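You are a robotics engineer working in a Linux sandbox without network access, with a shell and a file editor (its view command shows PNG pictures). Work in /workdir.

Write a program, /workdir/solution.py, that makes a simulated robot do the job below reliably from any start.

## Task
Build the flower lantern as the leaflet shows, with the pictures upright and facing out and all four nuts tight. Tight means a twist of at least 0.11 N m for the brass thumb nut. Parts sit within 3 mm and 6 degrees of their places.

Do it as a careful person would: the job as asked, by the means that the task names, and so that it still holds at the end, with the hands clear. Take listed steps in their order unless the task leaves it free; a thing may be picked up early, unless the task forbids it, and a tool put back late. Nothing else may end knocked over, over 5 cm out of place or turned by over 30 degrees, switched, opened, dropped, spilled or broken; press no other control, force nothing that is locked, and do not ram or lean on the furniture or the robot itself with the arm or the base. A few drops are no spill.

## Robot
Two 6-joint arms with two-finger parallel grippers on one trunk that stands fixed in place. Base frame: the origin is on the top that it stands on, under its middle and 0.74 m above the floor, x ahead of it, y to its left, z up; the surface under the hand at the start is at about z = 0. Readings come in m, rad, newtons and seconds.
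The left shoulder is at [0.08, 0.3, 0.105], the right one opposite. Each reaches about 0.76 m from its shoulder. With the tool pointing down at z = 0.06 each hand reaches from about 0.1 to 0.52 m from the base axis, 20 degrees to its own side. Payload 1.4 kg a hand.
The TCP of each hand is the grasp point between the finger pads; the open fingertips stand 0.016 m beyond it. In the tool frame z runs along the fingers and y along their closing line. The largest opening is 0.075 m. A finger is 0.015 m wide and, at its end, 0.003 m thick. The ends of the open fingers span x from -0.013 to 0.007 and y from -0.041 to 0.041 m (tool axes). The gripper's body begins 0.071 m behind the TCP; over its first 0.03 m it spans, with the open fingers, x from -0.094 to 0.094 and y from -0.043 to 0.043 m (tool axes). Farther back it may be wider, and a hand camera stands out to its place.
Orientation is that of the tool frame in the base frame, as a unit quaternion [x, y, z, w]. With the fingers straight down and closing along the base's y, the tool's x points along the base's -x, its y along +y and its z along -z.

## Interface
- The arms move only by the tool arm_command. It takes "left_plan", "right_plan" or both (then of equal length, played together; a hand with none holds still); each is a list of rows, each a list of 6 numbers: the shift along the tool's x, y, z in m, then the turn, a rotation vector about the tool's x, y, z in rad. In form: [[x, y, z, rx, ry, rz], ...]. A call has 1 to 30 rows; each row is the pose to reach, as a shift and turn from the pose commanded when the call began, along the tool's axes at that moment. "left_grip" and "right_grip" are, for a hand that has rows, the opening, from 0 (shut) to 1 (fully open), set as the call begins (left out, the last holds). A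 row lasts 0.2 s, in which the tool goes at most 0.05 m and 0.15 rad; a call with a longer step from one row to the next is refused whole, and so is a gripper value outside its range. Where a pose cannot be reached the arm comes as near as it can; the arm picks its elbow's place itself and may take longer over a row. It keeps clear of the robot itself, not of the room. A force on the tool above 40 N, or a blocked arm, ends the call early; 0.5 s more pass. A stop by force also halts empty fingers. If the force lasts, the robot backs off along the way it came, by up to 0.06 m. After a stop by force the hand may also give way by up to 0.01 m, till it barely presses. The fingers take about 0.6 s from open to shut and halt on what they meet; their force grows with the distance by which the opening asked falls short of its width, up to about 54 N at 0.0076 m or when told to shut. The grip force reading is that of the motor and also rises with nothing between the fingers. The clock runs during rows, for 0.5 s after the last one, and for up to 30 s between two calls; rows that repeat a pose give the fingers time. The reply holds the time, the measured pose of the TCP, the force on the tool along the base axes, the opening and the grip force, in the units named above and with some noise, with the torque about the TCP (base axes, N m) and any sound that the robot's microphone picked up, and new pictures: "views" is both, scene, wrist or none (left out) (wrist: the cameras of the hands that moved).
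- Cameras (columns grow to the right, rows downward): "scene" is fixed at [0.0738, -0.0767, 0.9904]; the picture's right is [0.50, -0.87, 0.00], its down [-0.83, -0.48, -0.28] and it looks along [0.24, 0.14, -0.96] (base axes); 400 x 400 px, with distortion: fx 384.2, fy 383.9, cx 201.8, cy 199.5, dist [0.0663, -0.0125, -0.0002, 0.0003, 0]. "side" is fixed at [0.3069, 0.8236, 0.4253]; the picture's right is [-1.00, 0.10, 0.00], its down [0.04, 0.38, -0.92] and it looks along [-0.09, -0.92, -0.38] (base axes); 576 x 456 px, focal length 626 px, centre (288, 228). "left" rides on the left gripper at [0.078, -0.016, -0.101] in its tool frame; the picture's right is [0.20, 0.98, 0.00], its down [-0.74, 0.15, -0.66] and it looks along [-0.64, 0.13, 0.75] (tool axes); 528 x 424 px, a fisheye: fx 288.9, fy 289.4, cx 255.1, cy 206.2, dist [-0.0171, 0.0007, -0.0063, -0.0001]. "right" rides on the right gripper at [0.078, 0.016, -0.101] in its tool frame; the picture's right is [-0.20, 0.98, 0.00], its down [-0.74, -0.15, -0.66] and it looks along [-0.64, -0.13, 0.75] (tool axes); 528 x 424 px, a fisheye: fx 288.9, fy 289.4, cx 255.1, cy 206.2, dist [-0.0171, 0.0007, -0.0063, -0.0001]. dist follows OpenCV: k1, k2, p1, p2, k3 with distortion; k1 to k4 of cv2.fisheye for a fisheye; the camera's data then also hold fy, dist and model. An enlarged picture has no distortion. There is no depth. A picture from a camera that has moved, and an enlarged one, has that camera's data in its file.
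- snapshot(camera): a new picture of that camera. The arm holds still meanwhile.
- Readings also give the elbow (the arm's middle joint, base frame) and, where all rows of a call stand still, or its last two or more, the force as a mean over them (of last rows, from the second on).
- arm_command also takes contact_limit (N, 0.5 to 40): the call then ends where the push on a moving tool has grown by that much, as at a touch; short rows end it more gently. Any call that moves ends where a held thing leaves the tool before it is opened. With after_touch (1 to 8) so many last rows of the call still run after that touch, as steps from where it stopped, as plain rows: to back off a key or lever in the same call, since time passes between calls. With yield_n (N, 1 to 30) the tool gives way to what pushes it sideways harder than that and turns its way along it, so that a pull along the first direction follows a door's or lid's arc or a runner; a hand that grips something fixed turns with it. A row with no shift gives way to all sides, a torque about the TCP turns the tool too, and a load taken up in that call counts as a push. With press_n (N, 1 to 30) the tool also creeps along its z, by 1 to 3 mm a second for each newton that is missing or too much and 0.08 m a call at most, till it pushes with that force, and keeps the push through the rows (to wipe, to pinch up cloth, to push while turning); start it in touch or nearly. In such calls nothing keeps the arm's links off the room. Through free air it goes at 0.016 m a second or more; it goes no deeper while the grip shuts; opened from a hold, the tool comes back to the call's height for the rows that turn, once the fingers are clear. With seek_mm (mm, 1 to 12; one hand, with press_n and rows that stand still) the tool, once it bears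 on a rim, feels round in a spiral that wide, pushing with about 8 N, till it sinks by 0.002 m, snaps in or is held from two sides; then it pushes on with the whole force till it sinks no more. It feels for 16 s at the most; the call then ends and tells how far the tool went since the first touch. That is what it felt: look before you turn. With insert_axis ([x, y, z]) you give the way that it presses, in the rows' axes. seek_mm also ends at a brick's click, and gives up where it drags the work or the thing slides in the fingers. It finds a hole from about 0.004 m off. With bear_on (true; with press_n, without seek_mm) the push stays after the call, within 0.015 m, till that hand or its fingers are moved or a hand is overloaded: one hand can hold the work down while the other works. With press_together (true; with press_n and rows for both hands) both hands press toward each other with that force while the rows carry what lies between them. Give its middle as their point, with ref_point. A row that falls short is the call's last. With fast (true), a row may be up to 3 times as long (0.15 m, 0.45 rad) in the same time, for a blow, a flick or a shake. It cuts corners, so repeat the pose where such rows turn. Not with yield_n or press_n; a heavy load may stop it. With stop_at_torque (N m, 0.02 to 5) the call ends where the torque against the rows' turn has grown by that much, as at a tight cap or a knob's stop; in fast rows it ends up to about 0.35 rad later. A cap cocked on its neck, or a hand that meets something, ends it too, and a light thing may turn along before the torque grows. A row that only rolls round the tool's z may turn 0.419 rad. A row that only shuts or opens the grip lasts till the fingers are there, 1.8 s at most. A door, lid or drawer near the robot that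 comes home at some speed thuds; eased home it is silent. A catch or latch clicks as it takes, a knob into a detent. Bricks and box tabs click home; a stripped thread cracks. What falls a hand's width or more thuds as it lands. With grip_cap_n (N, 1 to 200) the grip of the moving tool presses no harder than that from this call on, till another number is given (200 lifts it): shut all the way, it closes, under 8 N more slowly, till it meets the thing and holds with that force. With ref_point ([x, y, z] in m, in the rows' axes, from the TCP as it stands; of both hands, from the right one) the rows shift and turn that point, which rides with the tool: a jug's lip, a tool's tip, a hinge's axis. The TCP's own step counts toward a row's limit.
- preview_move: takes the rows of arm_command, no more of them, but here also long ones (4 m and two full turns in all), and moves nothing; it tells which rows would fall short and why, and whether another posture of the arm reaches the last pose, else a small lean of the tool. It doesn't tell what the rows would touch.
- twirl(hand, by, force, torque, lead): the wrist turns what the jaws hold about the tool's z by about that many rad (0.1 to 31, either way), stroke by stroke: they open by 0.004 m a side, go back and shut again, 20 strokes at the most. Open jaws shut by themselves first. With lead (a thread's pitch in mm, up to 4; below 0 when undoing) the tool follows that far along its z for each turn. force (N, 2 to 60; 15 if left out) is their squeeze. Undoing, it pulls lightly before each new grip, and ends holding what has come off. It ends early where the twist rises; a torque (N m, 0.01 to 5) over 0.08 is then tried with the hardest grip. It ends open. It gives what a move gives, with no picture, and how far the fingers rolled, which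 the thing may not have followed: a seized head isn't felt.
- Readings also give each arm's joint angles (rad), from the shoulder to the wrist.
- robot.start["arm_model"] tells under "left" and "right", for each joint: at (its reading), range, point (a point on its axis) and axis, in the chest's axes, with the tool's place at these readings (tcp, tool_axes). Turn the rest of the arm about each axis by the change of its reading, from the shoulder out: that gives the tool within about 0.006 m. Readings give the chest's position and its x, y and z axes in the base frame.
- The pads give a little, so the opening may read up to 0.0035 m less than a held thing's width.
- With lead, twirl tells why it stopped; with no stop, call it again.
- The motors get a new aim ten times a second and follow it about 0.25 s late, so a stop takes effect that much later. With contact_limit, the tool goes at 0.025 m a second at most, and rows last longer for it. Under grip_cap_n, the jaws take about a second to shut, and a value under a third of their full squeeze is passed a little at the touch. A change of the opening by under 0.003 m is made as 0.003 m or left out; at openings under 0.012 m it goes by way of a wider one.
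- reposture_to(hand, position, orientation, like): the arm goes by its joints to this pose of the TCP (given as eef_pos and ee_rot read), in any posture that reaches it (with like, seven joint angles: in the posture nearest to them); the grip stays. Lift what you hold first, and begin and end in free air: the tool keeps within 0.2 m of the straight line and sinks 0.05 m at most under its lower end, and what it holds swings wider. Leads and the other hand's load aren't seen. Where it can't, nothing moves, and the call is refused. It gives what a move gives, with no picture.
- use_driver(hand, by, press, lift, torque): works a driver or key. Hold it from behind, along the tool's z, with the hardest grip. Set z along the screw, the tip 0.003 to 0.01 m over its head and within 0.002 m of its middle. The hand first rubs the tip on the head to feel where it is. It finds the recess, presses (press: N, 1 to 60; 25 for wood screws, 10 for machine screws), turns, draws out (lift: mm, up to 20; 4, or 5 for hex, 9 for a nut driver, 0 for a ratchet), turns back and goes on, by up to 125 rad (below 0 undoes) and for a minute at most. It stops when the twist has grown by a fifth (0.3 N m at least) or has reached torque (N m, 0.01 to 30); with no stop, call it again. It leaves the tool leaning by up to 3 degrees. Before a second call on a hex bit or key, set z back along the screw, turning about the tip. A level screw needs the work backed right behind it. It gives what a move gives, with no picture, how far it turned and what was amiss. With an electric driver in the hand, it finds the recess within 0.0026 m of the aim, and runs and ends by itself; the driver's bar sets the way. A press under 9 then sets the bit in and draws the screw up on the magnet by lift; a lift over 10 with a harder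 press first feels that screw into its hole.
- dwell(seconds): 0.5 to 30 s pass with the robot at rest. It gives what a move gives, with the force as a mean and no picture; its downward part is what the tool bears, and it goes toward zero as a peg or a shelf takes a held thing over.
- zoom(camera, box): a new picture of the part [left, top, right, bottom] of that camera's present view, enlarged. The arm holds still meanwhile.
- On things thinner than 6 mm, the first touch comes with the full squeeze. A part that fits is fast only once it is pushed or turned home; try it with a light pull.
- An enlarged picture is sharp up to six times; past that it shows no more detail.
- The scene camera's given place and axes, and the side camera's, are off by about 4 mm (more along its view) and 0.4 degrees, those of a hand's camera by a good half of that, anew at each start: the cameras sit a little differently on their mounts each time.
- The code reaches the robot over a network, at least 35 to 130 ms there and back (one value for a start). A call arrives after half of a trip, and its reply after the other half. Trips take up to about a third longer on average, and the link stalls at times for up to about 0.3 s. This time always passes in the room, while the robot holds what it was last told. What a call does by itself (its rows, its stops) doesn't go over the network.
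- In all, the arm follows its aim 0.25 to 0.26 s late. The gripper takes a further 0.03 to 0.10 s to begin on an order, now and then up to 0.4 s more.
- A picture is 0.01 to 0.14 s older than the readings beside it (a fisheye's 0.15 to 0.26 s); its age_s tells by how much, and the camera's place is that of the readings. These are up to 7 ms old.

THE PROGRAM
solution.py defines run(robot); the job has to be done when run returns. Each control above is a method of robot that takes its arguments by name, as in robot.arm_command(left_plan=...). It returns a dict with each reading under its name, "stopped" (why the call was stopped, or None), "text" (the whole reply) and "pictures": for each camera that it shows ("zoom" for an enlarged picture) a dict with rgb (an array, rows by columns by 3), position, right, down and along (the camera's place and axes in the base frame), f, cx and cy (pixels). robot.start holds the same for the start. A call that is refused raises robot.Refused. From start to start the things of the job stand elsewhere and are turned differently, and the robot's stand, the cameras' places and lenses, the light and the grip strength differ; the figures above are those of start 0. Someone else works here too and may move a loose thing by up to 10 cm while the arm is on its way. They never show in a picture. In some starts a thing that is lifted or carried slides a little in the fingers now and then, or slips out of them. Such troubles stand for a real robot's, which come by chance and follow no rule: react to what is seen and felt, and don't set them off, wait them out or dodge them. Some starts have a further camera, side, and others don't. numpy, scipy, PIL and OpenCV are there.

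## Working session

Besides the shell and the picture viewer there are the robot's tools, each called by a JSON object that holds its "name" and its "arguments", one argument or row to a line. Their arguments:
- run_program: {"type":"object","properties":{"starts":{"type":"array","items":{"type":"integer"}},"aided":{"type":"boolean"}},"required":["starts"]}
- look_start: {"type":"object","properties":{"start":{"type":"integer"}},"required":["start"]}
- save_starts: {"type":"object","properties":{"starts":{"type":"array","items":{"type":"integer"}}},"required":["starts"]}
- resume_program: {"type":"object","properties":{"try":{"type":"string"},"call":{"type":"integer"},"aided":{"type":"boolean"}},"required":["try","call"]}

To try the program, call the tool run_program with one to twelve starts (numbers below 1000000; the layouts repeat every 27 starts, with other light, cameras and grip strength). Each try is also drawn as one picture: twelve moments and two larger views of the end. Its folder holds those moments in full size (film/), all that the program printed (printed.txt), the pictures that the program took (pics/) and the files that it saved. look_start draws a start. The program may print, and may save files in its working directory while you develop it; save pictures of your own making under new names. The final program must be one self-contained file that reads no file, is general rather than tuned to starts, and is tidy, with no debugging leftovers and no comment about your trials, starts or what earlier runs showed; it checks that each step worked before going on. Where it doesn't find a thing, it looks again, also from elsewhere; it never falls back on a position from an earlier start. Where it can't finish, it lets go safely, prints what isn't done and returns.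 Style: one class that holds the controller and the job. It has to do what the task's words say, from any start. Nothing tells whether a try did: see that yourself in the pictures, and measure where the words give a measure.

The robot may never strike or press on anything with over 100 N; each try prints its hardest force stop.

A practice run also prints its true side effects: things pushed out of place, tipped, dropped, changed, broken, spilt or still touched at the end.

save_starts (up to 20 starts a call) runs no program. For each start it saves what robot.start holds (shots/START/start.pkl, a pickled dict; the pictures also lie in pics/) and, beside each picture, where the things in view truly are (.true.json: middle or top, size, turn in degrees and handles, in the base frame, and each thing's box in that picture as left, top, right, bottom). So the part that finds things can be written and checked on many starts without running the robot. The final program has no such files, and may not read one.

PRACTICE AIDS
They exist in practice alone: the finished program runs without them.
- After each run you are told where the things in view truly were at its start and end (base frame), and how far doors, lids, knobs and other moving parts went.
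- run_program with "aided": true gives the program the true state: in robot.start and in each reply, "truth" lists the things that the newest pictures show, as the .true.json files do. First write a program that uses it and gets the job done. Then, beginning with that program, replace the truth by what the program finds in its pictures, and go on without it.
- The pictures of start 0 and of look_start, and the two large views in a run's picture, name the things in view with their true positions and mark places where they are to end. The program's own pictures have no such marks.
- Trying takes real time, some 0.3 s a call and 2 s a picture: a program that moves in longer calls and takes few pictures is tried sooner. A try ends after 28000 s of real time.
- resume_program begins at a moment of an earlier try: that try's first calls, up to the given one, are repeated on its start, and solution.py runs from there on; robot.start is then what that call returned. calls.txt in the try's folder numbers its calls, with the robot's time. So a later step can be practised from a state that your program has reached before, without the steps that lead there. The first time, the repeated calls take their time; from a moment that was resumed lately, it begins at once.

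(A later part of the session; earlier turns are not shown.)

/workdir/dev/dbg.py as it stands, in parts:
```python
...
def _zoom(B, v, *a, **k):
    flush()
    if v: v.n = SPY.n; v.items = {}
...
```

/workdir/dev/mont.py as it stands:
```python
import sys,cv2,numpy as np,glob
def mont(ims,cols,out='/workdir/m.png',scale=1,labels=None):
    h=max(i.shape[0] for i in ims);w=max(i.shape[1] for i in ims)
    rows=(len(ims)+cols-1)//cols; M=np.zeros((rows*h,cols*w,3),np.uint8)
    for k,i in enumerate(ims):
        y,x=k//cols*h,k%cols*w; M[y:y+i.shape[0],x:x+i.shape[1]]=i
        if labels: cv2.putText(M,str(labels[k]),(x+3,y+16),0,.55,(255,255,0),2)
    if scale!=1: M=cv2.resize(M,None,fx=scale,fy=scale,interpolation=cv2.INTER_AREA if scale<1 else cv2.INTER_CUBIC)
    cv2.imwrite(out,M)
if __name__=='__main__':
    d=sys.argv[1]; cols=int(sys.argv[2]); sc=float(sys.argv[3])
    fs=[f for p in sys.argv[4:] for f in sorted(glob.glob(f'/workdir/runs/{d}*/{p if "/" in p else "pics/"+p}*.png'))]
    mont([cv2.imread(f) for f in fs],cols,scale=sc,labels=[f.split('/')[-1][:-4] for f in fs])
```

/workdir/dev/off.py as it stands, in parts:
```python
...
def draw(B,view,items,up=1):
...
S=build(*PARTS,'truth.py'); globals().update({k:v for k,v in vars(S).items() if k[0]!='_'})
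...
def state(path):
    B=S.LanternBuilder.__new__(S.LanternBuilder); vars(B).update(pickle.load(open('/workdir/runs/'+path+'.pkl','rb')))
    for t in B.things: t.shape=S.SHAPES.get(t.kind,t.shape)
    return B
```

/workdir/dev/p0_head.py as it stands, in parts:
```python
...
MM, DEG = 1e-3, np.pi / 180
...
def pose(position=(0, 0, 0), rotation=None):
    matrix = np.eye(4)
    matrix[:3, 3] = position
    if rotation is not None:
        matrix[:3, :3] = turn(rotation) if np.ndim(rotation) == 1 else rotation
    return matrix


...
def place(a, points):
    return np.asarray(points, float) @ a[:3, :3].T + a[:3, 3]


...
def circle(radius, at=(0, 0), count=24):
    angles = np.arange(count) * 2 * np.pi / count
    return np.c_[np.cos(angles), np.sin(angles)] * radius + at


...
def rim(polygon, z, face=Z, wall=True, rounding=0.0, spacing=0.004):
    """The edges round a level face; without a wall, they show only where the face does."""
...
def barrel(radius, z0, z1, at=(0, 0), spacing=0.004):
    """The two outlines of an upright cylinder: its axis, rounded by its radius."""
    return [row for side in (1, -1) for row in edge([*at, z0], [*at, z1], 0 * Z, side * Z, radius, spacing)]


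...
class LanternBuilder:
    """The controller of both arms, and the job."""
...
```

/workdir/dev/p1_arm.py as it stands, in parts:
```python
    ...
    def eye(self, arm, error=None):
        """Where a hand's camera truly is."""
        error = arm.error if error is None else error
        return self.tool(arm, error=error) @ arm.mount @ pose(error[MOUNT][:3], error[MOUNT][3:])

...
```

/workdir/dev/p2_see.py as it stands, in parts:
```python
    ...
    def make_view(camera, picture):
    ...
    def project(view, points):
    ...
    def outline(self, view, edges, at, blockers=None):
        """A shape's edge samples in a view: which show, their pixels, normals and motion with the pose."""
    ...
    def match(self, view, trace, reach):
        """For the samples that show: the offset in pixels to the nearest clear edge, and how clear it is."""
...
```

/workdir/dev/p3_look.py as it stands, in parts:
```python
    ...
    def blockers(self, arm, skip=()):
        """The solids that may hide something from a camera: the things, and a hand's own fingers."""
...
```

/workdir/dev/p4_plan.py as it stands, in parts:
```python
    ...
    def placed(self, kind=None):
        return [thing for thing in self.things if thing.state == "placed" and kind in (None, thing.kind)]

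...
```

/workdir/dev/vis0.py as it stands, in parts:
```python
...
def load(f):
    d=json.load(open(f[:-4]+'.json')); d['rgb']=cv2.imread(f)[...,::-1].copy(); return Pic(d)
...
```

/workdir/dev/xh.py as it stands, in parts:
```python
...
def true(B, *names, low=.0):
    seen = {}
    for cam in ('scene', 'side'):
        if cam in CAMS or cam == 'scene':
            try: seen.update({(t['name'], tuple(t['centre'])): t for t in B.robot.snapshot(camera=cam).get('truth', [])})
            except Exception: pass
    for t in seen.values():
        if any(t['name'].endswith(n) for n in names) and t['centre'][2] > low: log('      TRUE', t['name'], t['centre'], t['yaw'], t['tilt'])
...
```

```bash
cd /workdir/runs; grep -v "   fit\|   grid\|STATE" 023_start3/printed.txt | cut -c1-150 | sed 's/ [0-9]*r\]/]/' | sed -n '1,400p' | awk 'NR>30' | head -150
```

```text
[134 158s] TOOK post opening 0.0176 [-0.09  0.    0.63]mm [ 0.    0.06  0.  ]deg
[138 162s]    REL post [ -1.02   2.01 125.4 ]mm [ 0.15  0.28 -0.51]deg F [ 0.3 -0.3  0.4]
[146 170s]    lag -1.7 F [ 1.1 -1.3  0.8]
[150 174s]    REL post [-0.63  0.94 10.57]mm [ 0.53  0.56 -0.08]deg F [-0.3  0.   0.3]
[154 178s]    lag 0.3 F [ 1.6 -0.6  0.4]
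[156 178s]    REL post [-0.43  0.31  0.69]mm [ 0.09  0.18  0.28]deg F [ 1.6 -0.6  0.4]
[160 182s]    SEATED post [-0.34 -0.01  0.25]mm [ 0.67  0.13  0.24]deg
[160 182s] == INSTALL post left at [ 347.  225.    9.] lean 25 cost 1.4
[166 190s] TOOK post opening 0.0176 [ 0.26  0.    0.75]mm [ 0.    0.16  0.  ]deg
[170 193s]    REL post [  2.56  -0.01 132.69]mm [ 0.24 -0.84  0.3 ]deg F [ 1.1  0.1  1. ]
[172 196s]    lag -0.1 F [ 0.2 -0.9  0.1]
[176 201s]    REL post [-0.22  0.03 10.6 ]mm [-0.12 -0.01  0.07]deg F [ 0.   0.4  0.3]
[178 204s]    lag -0.4 F [-0.4  1.   0.6]
[180 204s]    REL post [-0.67  0.45  0.1 ]mm [ 0.3   0.54 -0.4 ]deg F [-0.4  1.   0.6]
[184 207s]    SEATED post [-0.49 -0.19  0.17]mm [ 0.45  0.08 -0.46]deg
[184 207s] == INSTALL post left at [ 411.  225.    9.] lean 30 cost 1.5
[190 215s] TOOK post opening 0.0176 [ 0.23  0.    0.15]mm [ 0.   -0.07  0.  ]deg
[194 219s]    REL post [  0.39  -1.   129.74]mm [-0.64  0.32  0.11]deg F [-0.7  0.7 -1. ]
[197 223s]    lag -0.3 F [ 1.3 -0.5  0.1]
[201 227s]    REL post [-0.43 -0.25  9.5 ]mm [ 0.23  0.17 -0.05]deg F [-0.6 -0.1 -0.6]
[204 231s]    lag 4.4 F [ 0.   0.7  3.7]
[207 232s]    REL post [-0.    0.56 12.29]mm [ 0.05  0.18  0.06]deg F [-0.4  0.3 -0.4]
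[209 235s]    lag 1.3 F [-0.4 -0.1  0. ]
[211 235s]    REL post [-0.03  0.48  1.82]mm [-0.05  0.14 -0.02]deg F [-0.4 -0.1  0. ]
[215 239s]    SEATED post [-0.53 -0.03  0.34]mm [ 0.41  0.04 -0.23]deg
[215 239s] == INSTALL panel left at [ 219.51  325.      8.57] lean 20 cost 1.9
[221 249s] TOOK panel opening 0.0022 [ 0.63  0.    0.07]mm [ 0.    0.12  0.  ]deg
[225 255s]    REL panel [ -0.41  -0.45 105.6 ]mm [-0.16 -0.31  0.57]deg F [-0.3 -0.4 -0.3]
[231 261s]    lag 0.4 F [ 0.1 -0.7 -1.2]
[235 265s]    lag 0.0 F [ 0.1  0.6 -1.3]
[239 269s]    REL panel [-0.49  0.66 -0.19]mm [ 0.09  0.    0.57]deg F [-0.9  0.7  1.3]
[243 273s]    SEATED panel [-0.12  0.   -0.09]mm [ 0.07 -0.45  0.  ]deg
[243 273s] == INSTALL panel left at [ 283.51  325.      8.57] lean 25 cost 2.4
[250 284s] TOOK panel opening 0.0022 [-0.27  0.   -0.43]mm [ 0.   -0.19  0.  ]deg
[254 290s]    REL panel [ -1.25  -0.24 104.51]mm [ 0.06  0.05 -0.13]deg F [-2.1  3.3 -2.6]
[258 294s]    lag -0.7 F [ 0.4 -0.6  0.5]
[265 301s]    lag 1.5 F [-0.6  1.2 -1.1]
[269 306s]    REL panel [ 0.26 -0.02 -0.72]mm [ 0.29 -0.01 -0.28]deg F [ 1.1 -1.3  2.5]
[273 309s]    SEATED panel [ 0.04  0.   -0.21]mm [-0.07  0.   -0.23]deg
[273 309s] == INSTALL panel left at [ 347.51  325.      8.57] lean 25 cost 2.4
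[279 321s] TOOK panel opening 0.0022 [ 0.33  0.    0.19]mm [ 0.   -0.04  0.  ]deg
[283 325s]    REL panel [   0.25    1.03  108.68]mm [ 0.74 -0.35 -0.41]deg F [ 0.8  0.   0.1]
[287 330s]    lag 0.5 F [ 0.3 -0.4  0.6]
[288 332s]    lag 0.4 F [-0.1  0.  -1.4]
[292 336s]    REL panel [ 0.29 -0.56  0.02]mm [ 0.21 -0.13 -0.16]deg F [-0.2  0.1  1.6]
[296 340s]    SEATED panel [-0.    0.18  0.07]mm [-0.58 -0.09  0.16]deg
[296 340s] == STEER panel left at [ 269.92  100.03   31.15] lean 15 cost 1.8 turn 60 [  4.96  25.01]
[303 349s] TOOK panel opening 0.0022 [ 1.1   0.   -0.02]mm [ 0.    0.04  0.  ]deg
[308 355s]    STEERED [ 5.35 -5.09  0.03]mm [ 0.08 -0.   -4.64]deg
[308 355s] == INSTALL panel left at [ 411.51  325.      8.57] lean 20 cost 1.5
[314 366s] TOOK panel opening 0.0022 [ 0.03  0.    0.43]mm [-0.   -0.29  0.  ]deg
[318 373s]    REL panel [ -0.66  -1.4  105.66]mm [-0.07  0.04 -0.16]deg F [-2.5  1.7 -2.1]
[322 377s]    lag -0.5 F [ 1.4 -0.7  0.4]
[323 380s]    lag 0.8 F [-0.6  1.1 -1.2]
[327 384s]    REL panel [-0.05  0.22 -0.54]mm [ 0.19  0.19  0.33]deg F [-2.1  1.1 -1. ]
[331 387s]    SEATED panel [-0.    0.14 -0.05]mm [-0.53 -0.32  1.18]deg
[331 387s] == INSTALL frame left at [375. -60.  18.] lean 10 cost 1.1
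[339 397s] TOOK frame opening 0.031 [ 0.39  0.    1.37]mm [ 0.   -0.13  0.  ]deg
[343 401s]    REL frame [ 1.   -0.33 24.29]mm [ 0.39  0.14 -1.07]deg F [ 0.3 -1.9  0.1]
[349 408s]    lag 0.9 F [ 0.  -0.3  0.2]
[352 409s]    REL frame [ 0.29 -0.23 -0.05]mm [-0.01 -0.05 -0.11]deg F [ 1.4 -0.1  1.8]
[356 412s]    SEATED frame [ 0.44 -0.01 -0.05]mm [ 0.06  0.06 -0.12]deg
[356 412s] == INSTALL nut left at [224. -65.   9.] lean 10 cost 2.2
[363 424s] TOOK nut opening 0.0162 [ 0.27  0.    0.71]mm [ 0.   -0.02  0.  ]deg
[367 429s]    REL nut [-0.56 -1.49 19.36]mm [-0.45 -0.07 -0.41]deg F [ 1.1 -1.1  0.8]
[378 439s]    lag 1.2 F [ 1.7 -0.7  0.9]
[380 439s]    REL nut [-0.25 -0.15  5.22]mm [-0.2  -0.13  0.33]deg F [ 1.7 -0.7  0.9]
[383 441s]    nut True [-0.29 -0.24  5.31]mm 
[383 441s]    SEATED nut [-0.29 -0.24  5.31]mm [ 0.07 -0.47  0.12]deg
[385 441s]    nut True [-0.05 -0.13  5.  ]mm 
[398 477s]    nut True [ 0.22 -0.1   3.1 ]mm 
[409 504s]    nut True [ 0.24  0.15  1.57]mm 
[420 535s]    nut True [ 0.05 -0.02  0.2 ]mm 
[431 554s]    TWIST 0.121
[433 554s]    nut True [-0.04  0.06 -0.11]mm 
[442 566s]    TWIST 0.134
[444 566s]    nut True [ 0.23  0.13  0.14]mm 
[453 577s]    TWIST 0.117
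[455 577s]    nut True [-0.06 -0.03 -0.08]mm 
[466 590s]    TWIST 0.196
[467 592s] == INSTALL nut left at [ 229.   40.    9.] lean 10 cost 2.2
[475 604s] TOOK nut opening 0.016 [ 0.62  0.   -0.18]mm [ 0.   -0.01  0.  ]deg
[479 608s]    REL nut [-0.11 -3.56 18.41]mm [-0.65 -0.21 -0.1 ]deg F [-1.9  0.3 -3.2]
[484 613s]    lag 1.4 F [ 0.5 -0.5  2.6]
[486 613s]    REL nut [-0.05 -0.09  5.2 ]mm [-0.32 -0.07  0.25]deg F [ 0.5 -0.5  2.6]
[489 615s]    nut True [-0.06  0.13  5.41]mm 
[489 615s]    SEATED nut [-0.06  0.13  5.41]mm [ 0.62 -0.33  0.14]deg
[491 615s]    nut True [-0.06  0.01  5.37]mm 
[504 649s]    nut True [ 0.05 -0.06  3.13]mm 
[515 676s]    nut True [ 0.08  0.05  1.42]mm 
[526 705s]    nut True [ 0.12 -0.02  0.07]mm 
[540 726s]    TWIST 0.248
[541 727s] == INSTALL nut left at [ 240. -116.    9.] lean 15 cost 2.5
[548 738s] TOOK nut opening 0.0162 [-0.13  0.   -0.96]mm [ 0.   -0.06  0.  ]deg
[552 742s]    REL nut [-0.73 -0.92 16.33]mm [ 0.15 -0.27  0.  ]deg F [ 1.2 -1.6  0.4]
[562 751s]    lag 1.1 F [ 1.1 -0.8  0.7]
[564 751s]    REL nut [ 0.52 -0.77  4.66]mm [ 0.04  0.15 -0.05]deg F [ 1.1 -0.8  0.7]
[567 753s]    nut True [ 0.42 -0.4   5.08]mm 
[567 753s]    SEATED nut [ 0.42 -0.4   5.08]mm [-1.12 -0.43 -0.05]deg
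[569 753s]    nut True [-0.06 -0.01  4.99]mm 
[582 785s]    nut True [-0.14 -0.04  3.43]mm 
[595 813s]    nut True [ 0.04  0.01  1.91]mm 
[608 841s]    nut True [ 0.03  0.02  0.45]mm 
[615 854s]    nut True [ 0.08  0.03  0.15]mm 
[631 874s]    TWIST 0.246
[632 875s] == INSTALL nut left at [ 422.   52.    9.] lean 15 cost 3.1
[639 885s] TOOK nut opening 0.016 [ 0.24  0.    1.26]mm [ 0.   -0.05  0.  ]deg
[643 890s]    REL nut [-3.91 -0.02 19.75]mm [ 0.85  1.66  0.42]deg F [ 4.  -1.8  1.4]
[649 896s]    lag 7.6 F [ 0.8 -0.4  3.3]
[652 897s]    REL nut [-0.43  0.4  16.18]mm [-0.17  0.07 -0.07]deg F [-2.   1.6 -1.8]
[655 901s]    lag 7.4 F [ 0.5  0.4  3.3]
[658 902s]    REL nut [-0.2   0.47 17.38]mm [-0.16  0.02  0.11]deg F [-1.5  0.5 -0.9]
[663 907s]    lag 8.0 F [ 0.9 -0.5  4.6]
[666 908s]    REL nut [-1.45  0.24 14.33]mm [-0.02  0.17 -0.22]deg F [-1.1  0.9 -1. ]
[668 911s]    lag 7.7 F [ 1.7 -0.8  6.6]
[671 912s]    REL nut [-1.18  1.45 15.83]mm [ 0.05  0.5   0.1 ]deg F [-0.1  0.5 -1.4]
[673 915s]    lag 7.7 F [ 0.3 -0.3  4.2]
[676 916s]    REL nut [-0.46  2.06 14.1 ]mm [ 0.22  0.29  0.6 ]deg F [-0.9  0.1 -1.6]
[681 922s]    lag 7.7 F [ 0.6  1.3  4.6]
[684 923s]    REL nut [-1.63  1.24 14.99]mm [ 0.14  0.4  -0.08]deg F [-1.1  0.1 -1.7]
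[687 927s]    lag 7.7 F [ 0.6 -0.6  4.6]
[690 928s]    REL nut [-0.91  0.51 15.75]mm [ 0.12  0.15 -0.04]deg F [-1.2  1.5 -1.6]
[697 935s]    lag 7.8 F [ 1.2 -0.7  5.5]
[700 936s]    REL nut [-0.67  0.84 12.36]mm [ 0.45  0.69 -0.31]deg F [-1.5  0.  -0.5]
[702 939s]    lag 7.7 F [ 1.  -1.1  4.4]
[705 940s]    REL nut [-0.68  0.61 15.27]mm [ 0.06 -0.04 -0.02]deg F [-1.8  1.5 -0.7]
[708 944s]    lag 7.9 F [ 0.4  0.1  4.8]
[711 945s]    REL nut [-1.19  0.82 15.07]mm [ 0.03 -0.13 -0.03]deg F [ 2.  -1.1  0.3]
[718 952s]    lag 7.5 F [ 0.1 -0.6  4.8]
[721 953s]    REL nut [-0.05  0.27 14.8 ]mm [ 0.08 -0.09 -0.  ]deg F [ 0.2  1.3 -0.7]
[732 964s]    lag 7.8 F [ 0.5 -1.   6.1]
[733 964s] FAILED Trouble('the nut does not go into its place') advance:1467 install:1366 insert:1358
[735 964s]       TRUE lantern base [0.325, 0.122, 0.077] -39.0 0
[735 964s]       TRUE battery candle [0.325, 0.123, 0.056] -9.0 0
[735 964s]       TRUE grooved corner post [0.332, 0.059, 0.076] -39.0 0
[735 964s]       TRUE grooved corner post [0.317, 0.186, 0.076] -39.0 0
[735 964s]       TRUE grooved corner post [0.261, 0.115, 0.076] -39.0 0
[735 964s]       TRUE grooved corner post [0.388, 0.129, 0.076] -35.0 0
[735 964s]       TRUE flower panel [0.29, 0.151, 0.079] -129.0 0
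[735 964s]       TRUE flower panel [0.36, 0.094, 0.079] 51.0 0
[735 964s]       TRUE flower panel [0.297, 0.088, 0.079] -38.0 0
[735 964s]       TRUE flower panel [0.353, 0.158, 0.079] 141.0 0
[735 964s]       TRUE lantern top frame [0.325, 0.122, 0.131] -129.0 0
[735 964s]       TRUE lantern roof [0.099, -0.082, 0.021] -75.0 0
[735 964s]       TRUE brass thumb nut [0.389, 0.13, 0.154] -137.0 1
[735 964s]       TRUE brass thumb nut [0.332, 0.059, 0.142] 90.0 0
[735 964s]       TRUE brass thumb nut [0.262, 0.115, 0.142] 74.0 0
[735 964s]       TRUE brass thumb nut [0.318, 0.186, 0.142] -142.0 0
```

```bash
cd /workdir/runs; cat ../dev/dm.py; ls 023_start3/dbg | tail -8; sed -n '643,656p' 023_start3/calls.txt | cut -c1-260; grep -n "^\[64[0-9]\|^\[65[0-5]" 023_start3/printed.txt | cut -c1-170; cd ../dev; python3 dm.py 023_start3 2 1.3 642-643 720-721
```

```text
import sys,glob,cv2
from mont import mont
d=glob.glob(f'/workdir/runs/{sys.argv[1]}')[0]; cols=int(sys.argv[2]); sc=float(sys.argv[3]); fs=[]
for a in sys.argv[4:]:
    lo,hi=(a.split('-')+[a])[:2]
    for n in range(int(lo),int(hi)+1): fs+=(glob.glob(f'{d}/dbg/{n:04d}.jpg') or sorted(glob.glob(f'{d}/pics/{n:03d}_*.png')))[:1]
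mont([cv2.imread(f) for f in fs],cols,scale=sc,labels=[f.split('/')[-1][:-4] for f in fs]); print(len(fs))
0699.jpg
0700.jpg
0704.jpg
0705.jpg
0710.jpg
0711.jpg
0720.jpg
0721.jpg
643 890.0 s zoom
644 891.1 s arm_command
645 891.9 s arm_command
646 892.7 s arm_command
647 893.5 s arm_command
648 894.3 s arm_command
649 895.7 s arm_command
650 896.7 s arm_command
651 897.1 s zoom
652 897.2 s zoom
653 898.4 s arm_command
654 899.1 s arm_command
655 900.6 s arm_command
656 901.8 s arm_command
446:[643 890s 1837r]    grid left [ 0.03 -0.38  0.46]mm [ 0.07  0.07 -0.02]deg 1.0 sd [ 1.23  0.91  0.93]
447:[643 890s 1837r]    fit frame placed [-0.36  0.54 -0.02]mm [-0.02  0.   -0.32]deg share 0.89 93 sd [ 0.09  0.07  0.11]
448:[643 890s 1837r]    fit base loose [ 0.31  0.17  0.05]mm [-0.01  0.01  0.04]deg share 0.63 43 sd [ 0.23  0.24  0.2 ]
449:[643 890s 1837r]    fit nut held [-0.01  0.12  0.35]mm [-0.21 -0.35  0.  ]deg share 0.55 130 sd [ 0.45  0.12  0.34]
450:[643 890s 1837r]    fit nut held [-3.82  1.06  3.18]mm [ 0.53  1.68  0.  ]deg share 0.68 142 sd [ 0.44  0.13  0.37]
451:[643 890s 1837r]    REL nut [-3.91 -0.02 19.75]mm [ 0.85  1.66  0.42]deg F [ 4.  -1.8  1.4]
452:[649 896s 1851r]    lag 7.6 F [ 0.8 -0.4  3.3]
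453:[652 897s 1854r]    grid left [ 0.5  -0.24  0.39]mm [ 0.04  0.13  0.08]deg 1.0 sd [ 1.38  0.98  1.04]
454:[652 897s 1855r]    fit frame placed [-0.52 -0.22  0.08]mm [-0.02 -0.   -0.1 ]deg share 0.9 84 sd [ 0.12  0.08  0.14]
455:[652 897s 1855r]    fit base loose [ 0.11  0.17  0.  ]mm [-0.01  0.    0.15]deg share 0.62 39 sd [ 0.24  0.25  0.22]
456:[652 897s 1855r]    fit nut held [-0.11 -0.    0.09]mm [-0.12  0.05 -0.  ]deg share 0.7 142 sd [ 0.33  0.11  0.26]
457:[652 897s 1855r]    REL nut [-0.43  0.4  16.18]mm [-0.17  0.07 -0.07]deg F [-2.   1.6 -1.8]
458:[655 901s 1863r]    lag 7.4 F [ 0.5  0.4  3.3]
4
```

View /workdir/m.png

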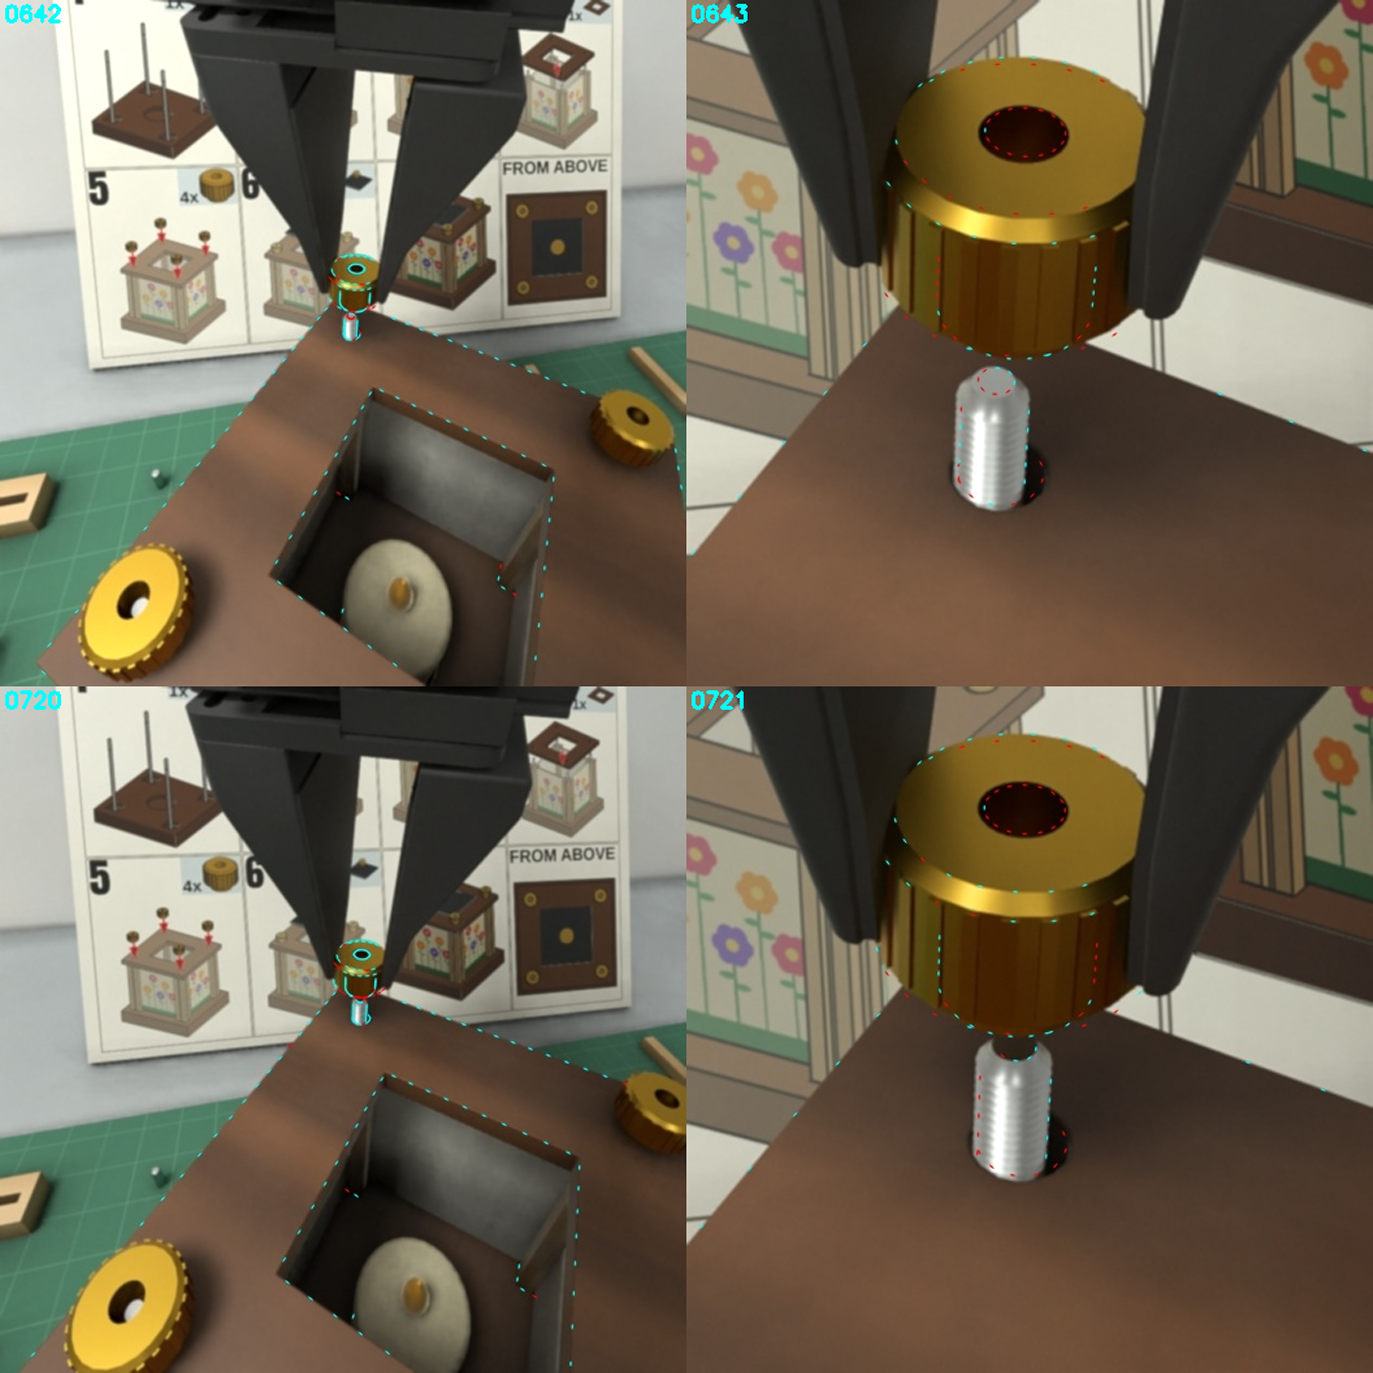

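```bash
cd /workdir/runs; grep "fit nut" 023_start3/printed.txt | cut -c1-130 | head -42; python3 -c "
import json,glob
for t in json.load(open('/workdir/shots/3/pics/000_scene.true.json'))['things']: print(t['name'],t['size'])" | sort | uniq
```

```text
[359 418s 806r]    fit nut loose [-0.05 -0.14 -0.  ]mm [ 0.  0.  0.]deg share 0.65 214 sd [ 0.07  0.12  0.15]
[367 429s 824r]    fit nut held [ 0.6  -0.23  0.87]mm [-0.13 -0.21  0.  ]deg share 0.62 130 sd [ 0.32  0.16  0.32]
[367 429s 824r]    fit nut held [-0.88  0.6   2.54]mm [ 0.41  0.4  -0.  ]deg share 0.66 130 sd [ 0.5   0.24  0.48]
[380 439s 844r]    fit nut held [-0.08 -0.02  0.24]mm [-0.21 -0.09 -0.  ]deg share 0.62 130 sd [ 0.34  0.16  0.33]
[380 439s 844r]    fit nut held [-1.28  0.62  1.44]mm [ 0.27  0.42 -0.  ]deg share 0.61 130 sd [ 0.47  0.22  0.45]
[383 441s 849r]    fit nut placed [-0.38 -0.04  0.31]mm [-0.21 -0.42  0.12]deg share 0.75 214 sd [ 0.26  0.13  0.25]
[385 441s 851r]    fit nut placed [-0.11 -0.07  0.  ]mm [ 0.   -0.01  0.  ]deg share 0.72 214 sd [ 0.16  0.08  0.17]
[398 477s 942r]    fit nut placed [ 0.12 -0.21 -0.07]mm [ 0.01  0.02 -0.  ]deg share 0.65 212 sd [ 0.07  0.16  0.22]
[409 504s 1034r]    fit nut placed [ 0.29 -0.02  0.11]mm [-0.01  0.01  0.01]deg share 0.67 212 sd [ 0.04  0.16  0.2 ]
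[420 535s 1116r]    fit nut placed [ 0.03 -0.05  0.2 ]mm [-0.    0.01  0.  ]deg share 0.71 212 sd [ 0.04  0.16  0.2 ]
[433 554s 1154r]    fit nut placed [-0.    0.07 -0.11]mm [-0.01  0.    0.  ]deg share 0.67 214 sd [ 0.08  0.14  0.2 ]
[444 566s 1180r]    fit nut placed [ 0.27 -0.03  0.14]mm [-0.01  0.02 -0.  ]deg share 0.67 214 sd [ 0.07  0.14  0.19]
[455 577s 1206r]    fit nut placed [-0.06  0.01 -0.22]mm [ 0.    0.01 -0.  ]deg share 0.7 212 sd [ 0.09  0.14  0.19]
[470 597s 1246r]    fit nut loose [ 0.   -0.08  0.04]mm [-0. -0.  0.]deg share 0.7 214 sd [ 0.09  0.11  0.15]
[479 608s 1258r]    fit nut held [-0.43  0.31  0.03]mm [-0.27 -0.24 -0.  ]deg share 0.62 130 sd [ 0.33  0.17  0.32]
[479 608s 1258r]    fit nut held [-1.23  0.8   1.07]mm [-0.28 -0.38  0.  ]deg share 0.66 134 sd [ 0.47  0.24  0.48]
[486 613s 1272r]    fit nut held [-0.16  0.11  0.2 ]mm [-0.02  0.09 -0.  ]deg share 0.65 130 sd [ 0.33  0.17  0.33]
[486 613s 1272r]    fit nut held [-1.26  0.71  1.49]mm [ 0.32  0.38  0.  ]deg share 0.64 134 sd [ 0.42  0.21  0.42]
[489 615s 1277r]    fit nut placed [ 0.03  0.14  0.41]mm [ 0.31 -0.63  0.14]deg share 0.74 214 sd [ 0.27  0.14  0.26]
[491 615s 1279r]    fit nut placed [-0.04  0.04  0.37]mm [ 0.01 -0.01  0.  ]deg share 0.72 214 sd [ 0.16  0.08  0.18]
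[504 649s 1342r]    fit nut placed [ 0.01 -0.08 -0.4 ]mm [-0.  0. -0.]deg share 0.7 212 sd [ 0.1   0.13  0.21]
[515 676s 1397r]    fit nut placed [ 0.09 -0.   -0.07]mm [-0.    0.01  0.  ]deg share 0.67 212 sd [ 0.08  0.15  0.21]
[526 705s 1459r]    fit nut placed [ 0.08 -0.09  0.07]mm [ 0. -0. -0.]deg share 0.65 212 sd [ 0.06  0.17  0.21]
[544 732s 1527r]    fit nut loose [-0.04 -0.04  0.07]mm [-0.  0. -0.]deg share 0.73 216 sd [ 0.1   0.13  0.15]
[552 742s 1544r]    fit nut held [-0.15 -0.22  0.31]mm [-0.11 -0.05 -0.01]deg share 0.62 130 sd [ 0.37  0.2   0.31]
[552 742s 1544r]    fit nut held [-2.32  1.    2.17]mm [ 0.24  0.55 -0.01]deg share 0.66 130 sd [ 0.48  0.26  0.42]
[564 751s 1563r]    fit nut held [-0.02 -0.07 -0.02]mm [-0.06 -0.04 -0.  ]deg share 0.57 81 sd [ 0.35  0.2   0.32]
[564 751s 1563r]    fit nut held [-1.98  1.08  1.66]mm [ 0.08  0.4  -0.01]deg share 0.6 83 sd [ 0.5   0.29  0.47]
[567 753s 1567r]    fit nut placed [ 0.08 -0.57  0.08]mm [-1.14  0.36 -0.05]deg share 0.69 154 sd [ 0.29  0.18  0.25]
[569 753s 1569r]    fit nut placed [-0.06  0.03 -0.01]mm [-0.01 -0.   -0.  ]deg share 0.56 154 sd [ 0.15  0.1   0.15]
[582 785s 1626r]    fit nut placed [-0.13  0.05  0.05]mm [ 0.01 -0.   -0.  ]deg share 0.76 216 sd [ 0.15  0.13  0.14]
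[595 813s 1684r]    fit nut placed [ 0.04 -0.02  0.15]mm [ 0.01 -0.01  0.  ]deg share 0.65 216 sd [ 0.15  0.13  0.1 ]
[608 841s 1739r]    fit nut placed [ 0.04 -0.    0.21]mm [ 0.01 -0.    0.  ]deg share 0.65 216 sd [ 0.14  0.13  0.11]
[615 854s 1763r]    fit nut placed [ 0.08 -0.03  0.15]mm [ 0.01 -0.    0.  ]deg share 0.65 216 sd [ 0.14  0.13  0.12]
[635 879s 1820r]    fit nut loose [ 0.01 -0.17  0.05]mm [ 0.01 -0.    0.  ]deg share 0.69 216 sd [ 0.1   0.12  0.16]
[643 890s 1837r]    fit nut held [-0.01  0.12  0.35]mm [-0.21 -0.35  0.  ]deg share 0.55 130 sd [ 0.45  0.12  0.34]
[643 890s 1837r]    fit nut held [-3.82  1.06  3.18]mm [ 0.53  1.68  0.  ]deg share 0.68 142 sd [ 0.44  0.13  0.37]
[652 897s 1855r]    fit nut held [-0.11 -0.    0.09]mm [-0.12  0.05 -0.  ]deg share 0.7 142 sd [ 0.33  0.11  0.26]
[658 902s 1867r]    fit nut held [-0.08 -0.02  0.06]mm [-0.11  0.06 -0.  ]deg share 0.72 142 sd [ 0.33  0.1   0.26]
[666 908s 1881r]    fit nut held [-0.04  0.01  0.04]mm [-0.06  0.06 -0.  ]deg share 0.71 142 sd [ 0.33  0.1   0.26]
[671 912s 1890r]    fit nut held [-0.09  0.01  0.07]mm [-0.01  0.08 -0.  ]deg share 0.71 142 sd [ 0.33  0.1   0.26]
[676 916s 1900r]    fit nut held [-0.08 -0.02  0.03]mm [-0.07  0.04 -0.  ]deg share 0.7 146 sd [ 0.33  0.09  0.26]
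battery candle [0.038, 0.038, 0.061]
brass thumb nut [0.018, 0.018, 0.014]
flower panel [0.079, 0.003, 0.095]
grooved corner post [0.018, 0.018, 0.102]
lantern base [0.13, 0.13, 0.135]
lantern roof [0.066, 0.066, 0.041]
lantern top frame [0.12, 0.12, 0.008]
```

```bash
cd /workdir/dev; ls ../runs/023_start3/*.pkl | xargs -n1 basename | tr '\n' ' '; cat ../runs/023_start3/pics/383*.json | head -c 700; echo; cat >> off.py <<'E'
def picview(B,run,n):
    f=glob.glob(f'/workdir/runs/{run}/pics/{n:03d}_*.png')[0]; j=json.load(open(f[:-4]+'.json')); j['rgb']=cv2.imread(f)[...,::-1]
    return j
E
python3 - <<'E'
from off import *
j=picview(None,'023_start3',383); print({k:v for k,v in j.items() if k!='rgb'}, j['rgb'].shape)
E
```

```text
state113.pkl state160.pkl state184.pkl state215.pkl state243.pkl state273.pkl state296.pkl state308.pkl state331.pkl state356.pkl state383.pkl state45.pkl state467.pkl state489.pkl state541.pkl state567.pkl state6.pkl state632.pkl state733.pkl {"position": [0.268, 0.201, 0.2557], "right": [0.3782, 0.9236, -0.0632], "down": [0.6368, -0.2099, 0.742], "along": [0.672, -0.3208, -0.6675], "f": 314.7, "cx": 248.2, "cy": 346.5, "age_s": 0.225}
{'position': [0.268, 0.201, 0.2557], 'right': [0.3782, 0.9236, -0.0632], 'down': [0.6368, -0.2099, 0.742], 'along': [0.672, -0.3208, -0.6675], 'f': 314.7, 'cx': 248.2, 'cy': 346.5, 'age_s': 0.225} (528, 528, 3)
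```

```bash
cd /workdir/dev; ls ../runs/023_start3/pics/*.png | xargs -n1 basename | tr '\n' ' ' | cut -c1-1500; ls ../runs/023_start3/pics/*.png | wc -l;  ls ../runs/023_start3/dbg | wc -l; du -sh ../runs/023_start3; df -h /workdir | tail -1
```

```text
000_left.png 000_right.png 000_scene.png 000_side.png 001_scene.png 007_scene.png 009_zoom.png 012_zoom.png 014_zoom.png 017_zoom.png 019_zoom.png 022_zoom.png 024_zoom.png 027_zoom.png 028_zoom.png 036_zoom.png 037_zoom.png 048_zoom.png 049_zoom.png 053_zoom.png 054_zoom.png 057_zoom.png 058_zoom.png 071_zoom.png 072_zoom.png 081_zoom.png 082_zoom.png 090_zoom.png 091_zoom.png 101_zoom.png 102_zoom.png 110_zoom.png 111_zoom.png 117_zoom.png 118_zoom.png 127_zoom.png 128_zoom.png 132_zoom.png 133_zoom.png 137_zoom.png 139_zoom.png 141_zoom.png 144_zoom.png 146_zoom.png 149_zoom.png 151_zoom.png 153_zoom.png 154_zoom.png 161_zoom.png 162_zoom.png 175_zoom.png 176_zoom.png 181_zoom.png 182_zoom.png 185_zoom.png 186_zoom.png 189_zoom.png 190_zoom.png 196_zoom.png 197_zoom.png 203_zoom.png 204_zoom.png 207_zoom.png 208_zoom.png 212_zoom.png 213_zoom.png 215_zoom.png 216_zoom.png 223_zoom.png 224_zoom.png 230_zoom.png 231_zoom.png 237_zoom.png 238_zoom.png 241_zoom.png 242_zoom.png 245_zoom.png 246_zoom.png 249_zoom.png 250_zoom.png 256_zoom.png 257_zoom.png 271_zoom.png 272_zoom.png 276_zoom.png 277_zoom.png 279_zoom.png 280_zoom.png 288_zoom.png 289_zoom.png 304_zoom.png 305_zoom.png 308_zoom.png 309_zoom.png 311_zoom.png 312_zoom.png 319_zoom.png 320_zoom.png 329_zoom.png 330_zoom.png 333_zoom.png 334_zoom.png 336_zoom.png 337_zoom.png 346_zoom.png 347_zoom.png 349_zoom.png 350_zoom.png 356_zoom.png 357_zoom.png 366_zoom.png 367_zoom.png 370_zoom.png 371_zoom.png 373_zoom.png 3
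206
184
188M	../runs/023_start3
/dev/vda        252G  3.0G   79G   4% /
```

```bash
cd /workdir/dev; python3 - <<'E'
s=open('off.py').read()
s=s[:s.index('def picview')]+'''def picview(run,n,camera='left'):
    calls=[int(l.split()[0]) for l in open(f'/workdir/runs/{run}/calls.txt') if l.split()[-1]=='zoom']
    fs=sorted(glob.glob(f'/workdir/runs/{run}/pics/*_zoom.png'),key=lambda f:int(f.split('/')[-1].split('_')[0])); f=fs[calls.index(n)+len(fs)-len(calls)]
    j=json.load(open(f[:-4]+'.json')); j['rgb']=cv2.imread(f)[...,::-1]
    return S.LanternBuilder.make_view(camera,j)
'''
open('off.py','w').write(s)
E
cat > t13.py <<'E'
from off import *
from scipy.optimize import minimize
ims=[]
def nut_edges(p):
    R,RF,RB,H,CH,CO=p*MM
    G=dict(flat=rim(circle(RF,count=48),H,wall=False),bore=rim(circle(RB,count=24),H,wall=False),ch=rim(circle(R,count=48),CH),low=rim(circle(R,count=48),CO,-Z),bar=barrel(R,CO,CH,spacing=.001))
    return {k:np.array(v) for k,v in G.items()}
p=np.array([9.1,8,2.5,14,12.7,4])
for n in (383,489,567):
    B=state(f'023_start3/state{n}'); arm=B.arms['left']; v=picview('023_start3',n); v.pose=B.eye(arm)
    nut=[t for t in B.placed('nut') if t.twist==0][0]; at=nut.pose
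    print(n,'f',v.f,'dist',np.linalg.norm(at[:3,3]-v.pose[:3,3]))
    for k,e in nut_edges(p).items():
        tr=B.outline(v,e,at,B.blockers(arm,[nut])); o,c=B.match(v,tr,5.)
        centre=B.project(v,place(at,[0,0,e[:,2].mean()])); sg=np.sign(((tr.pixels-centre)*tr.normals).sum(1))[tr.shows]
        print('  ',k,np.round((o*sg/tr.scale[tr.shows]*1e3)[c>.4],2))
    im=draw(B,v,[(np.concatenate(list(nut_edges(p).values())),at,None)],2); c=(v.size-B.project(v,place(at,Z*.008)))*2; x,y=(c-330).clip(0).astype(int); ims.append(im[y:y+660,x:x+660])
mont(ims,3)
E
python3 t13.py
```

```text
383 f [1682.2 1682.2] dist 0.14382461034101998
   flat [-0.17 -0.19 -0.18 -0.18 -0.18 -0.09 -0.16  0.04  0.01  0.13 -0.15 -0.15 -0.14 -0.11 -0.1  -0.08 -0.06 -0.06 -0.04 -0.05 -0.03 -0.04 -0.02 -0.03 -0.01 -0.02 -0.   -0.01  0.01  0.    0.03  0.02  0.04
  0.01  0.05 -0.01  0.01 -0.04 -0.02 -0.08 -0.07  0.11 -0.09 -0.16 -0.04 -0.17 -0.13 -0.18]
   bore [0.13 0.13 0.13 0.14 0.18 0.22 0.27 0.31 0.31 0.31 0.3  0.3  0.3  0.32 0.34 0.36 0.38 0.4  0.38 0.33 0.26 0.2  0.16 0.13]
   ch [ 0.07  0.06  0.07  0.01  0.06 -0.07  0.04 -0.08 -0.01 -0.13  0.09 -0.16 -0.14  0.14 -0.18 -0.07  0.15 -0.03 -0.26 -0.26 -0.28 -0.25 -0.27 -0.24 -0.29 -0.24 -0.25 -0.24 -0.24 -0.1  -0.22 -0.1  -0.12
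 -0.11 -0.12 -0.1   0.13 -0.07 -0.05 -0.05 -0.04 -0.03 -0.14  0.14  0.    0.07  0.05]
   low [-0.1  -0.19 -0.11 -0.   -0.08 -0.04 -0.05 -0.03  0.03  0.08  0.08 -0.01  0.02 -0.01  0.03  0.01  0.02  0.09  0.17]
   bar [ 0.14  0.13  0.11  0.13  0.11  0.11 -0.02 -0.22 -0.13 -0.04  0.03  0.04  0.04  0.05  0.04  0.04  0.03  0.02 -0.18  0.14]
489 f [1677.2 1677.2] dist 0.14344731566918284
   flat [-0.18 -0.23 -0.21 -0.25 -0.23 -0.15 -0.22 -0.   -0.09  0.23  0.13 -0.22 -0.16 -0.14 -0.11 -0.08 -0.03 -0.02 -0.02  0.02  0.04  0.02  0.05  0.02  0.05  0.03  0.05  0.03  0.06  0.03  0.07  0.04  0.09
  0.05  0.08  0.03  0.06  0.02  0.03 -0.05 -0.02 -0.09 -0.05  0.14 -0.1  -0.14 -0.12 -0.2 ]
   bore [0.08 0.07 0.07 0.09 0.13 0.18 0.24 0.3  0.33 0.34 0.35 0.35 0.35 0.37 0.38 0.41 0.43 0.44 0.43 0.35 0.27 0.19 0.14 0.11]
   ch [ 0.04  0.01  0.02 -0.06 -0.01 -0.16  0.01 -0.19  0.01 -0.23  0.05  0.01 -0.2   0.1   0.14 -0.26 -0.16 -0.22 -0.03 -0.22 -0.19 -0.22 -0.17 -0.22 -0.17 -0.22 -0.17 -0.22 -0.15 -0.19  0.25 -0.19 -0.06
 -0.15 -0.04 -0.09 -0.03 -0.03 -0.    0.    0.26  0.02 -0.01 -0.09 -0.14 -0.02  0.08  0.02]
   low [-0.14  0.02 -0.16  0.   -0.07 -0.01 -0.02  0.02  0.03  0.04  0.09  0.11  0.06  0.1   0.07  0.13  0.11  0.14  0.19]
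   bar [-0.06 -0.09 -0.07 -0.07 -0.08 -0.11  0.04 -0.17 -0.06 -0.01 -0.03  0.09  0.08  0.09 -0.04  0.12  0.12  0.12  0.12  0.09]
567 f [1682.2 1682.2] dist 0.1430277412282261
   flat [-0.12 -0.06 -0.06 -0.04 -0.02  0.02  0.02  0.09  0.24  0.25  0.1   0.12  0.1   0.08  0.07  0.04  0.02 -0.01 -0.03 -0.03 -0.04 -0.04 -0.05 -0.04 -0.04 -0.02 -0.04 -0.02 -0.02 -0.01 -0.01 -0.02 -0.03
 -0.08 -0.09 -0.15 -0.17 -0.21  0.25 -0.25 -0.07 -0.09 -0.14 -0.23 -0.24 -0.19 -0.15 -0.12]
   bore [0.16 0.18 0.22 0.27 0.34 0.42 0.46 0.44 0.37 0.31 0.27 0.25 0.24 0.23 0.23 0.23 0.23 0.23 0.21 0.16 0.13 0.12 0.11 0.13]
   ch [ 0.28  0.35  0.34  0.34  0.29  0.27  0.33  0.2   0.39  0.19  0.41  0.14 -0.03 -0.04 -0.09 -0.08 -0.3  -0.3  -0.3  -0.3  -0.3  -0.31 -0.3  -0.3  -0.3  -0.3  -0.28 -0.27  0.08 -0.21  0.14 -0.27  0.18
  0.07  0.04 -0.04 -0.03 -0.16 -0.02 -0.02  0.07  0.13  0.26]
   low [ 0.16  0.25  0.09  0.07  0.04  0.02  0.01  0.29  0.44  0.36 -0.09 -0.1  -0.15 -0.14 -0.18 -0.23 -0.18 -0.38 -0.23]
   bar [-0.02  0.01 -0.05 -0.04 -0.02  0.01  0.02  0.07  0.06  0.06 -0.04 -0.05 -0.06  0.29 -0.07  0.28 -0.27  0.41 -0.05  0.38]
```

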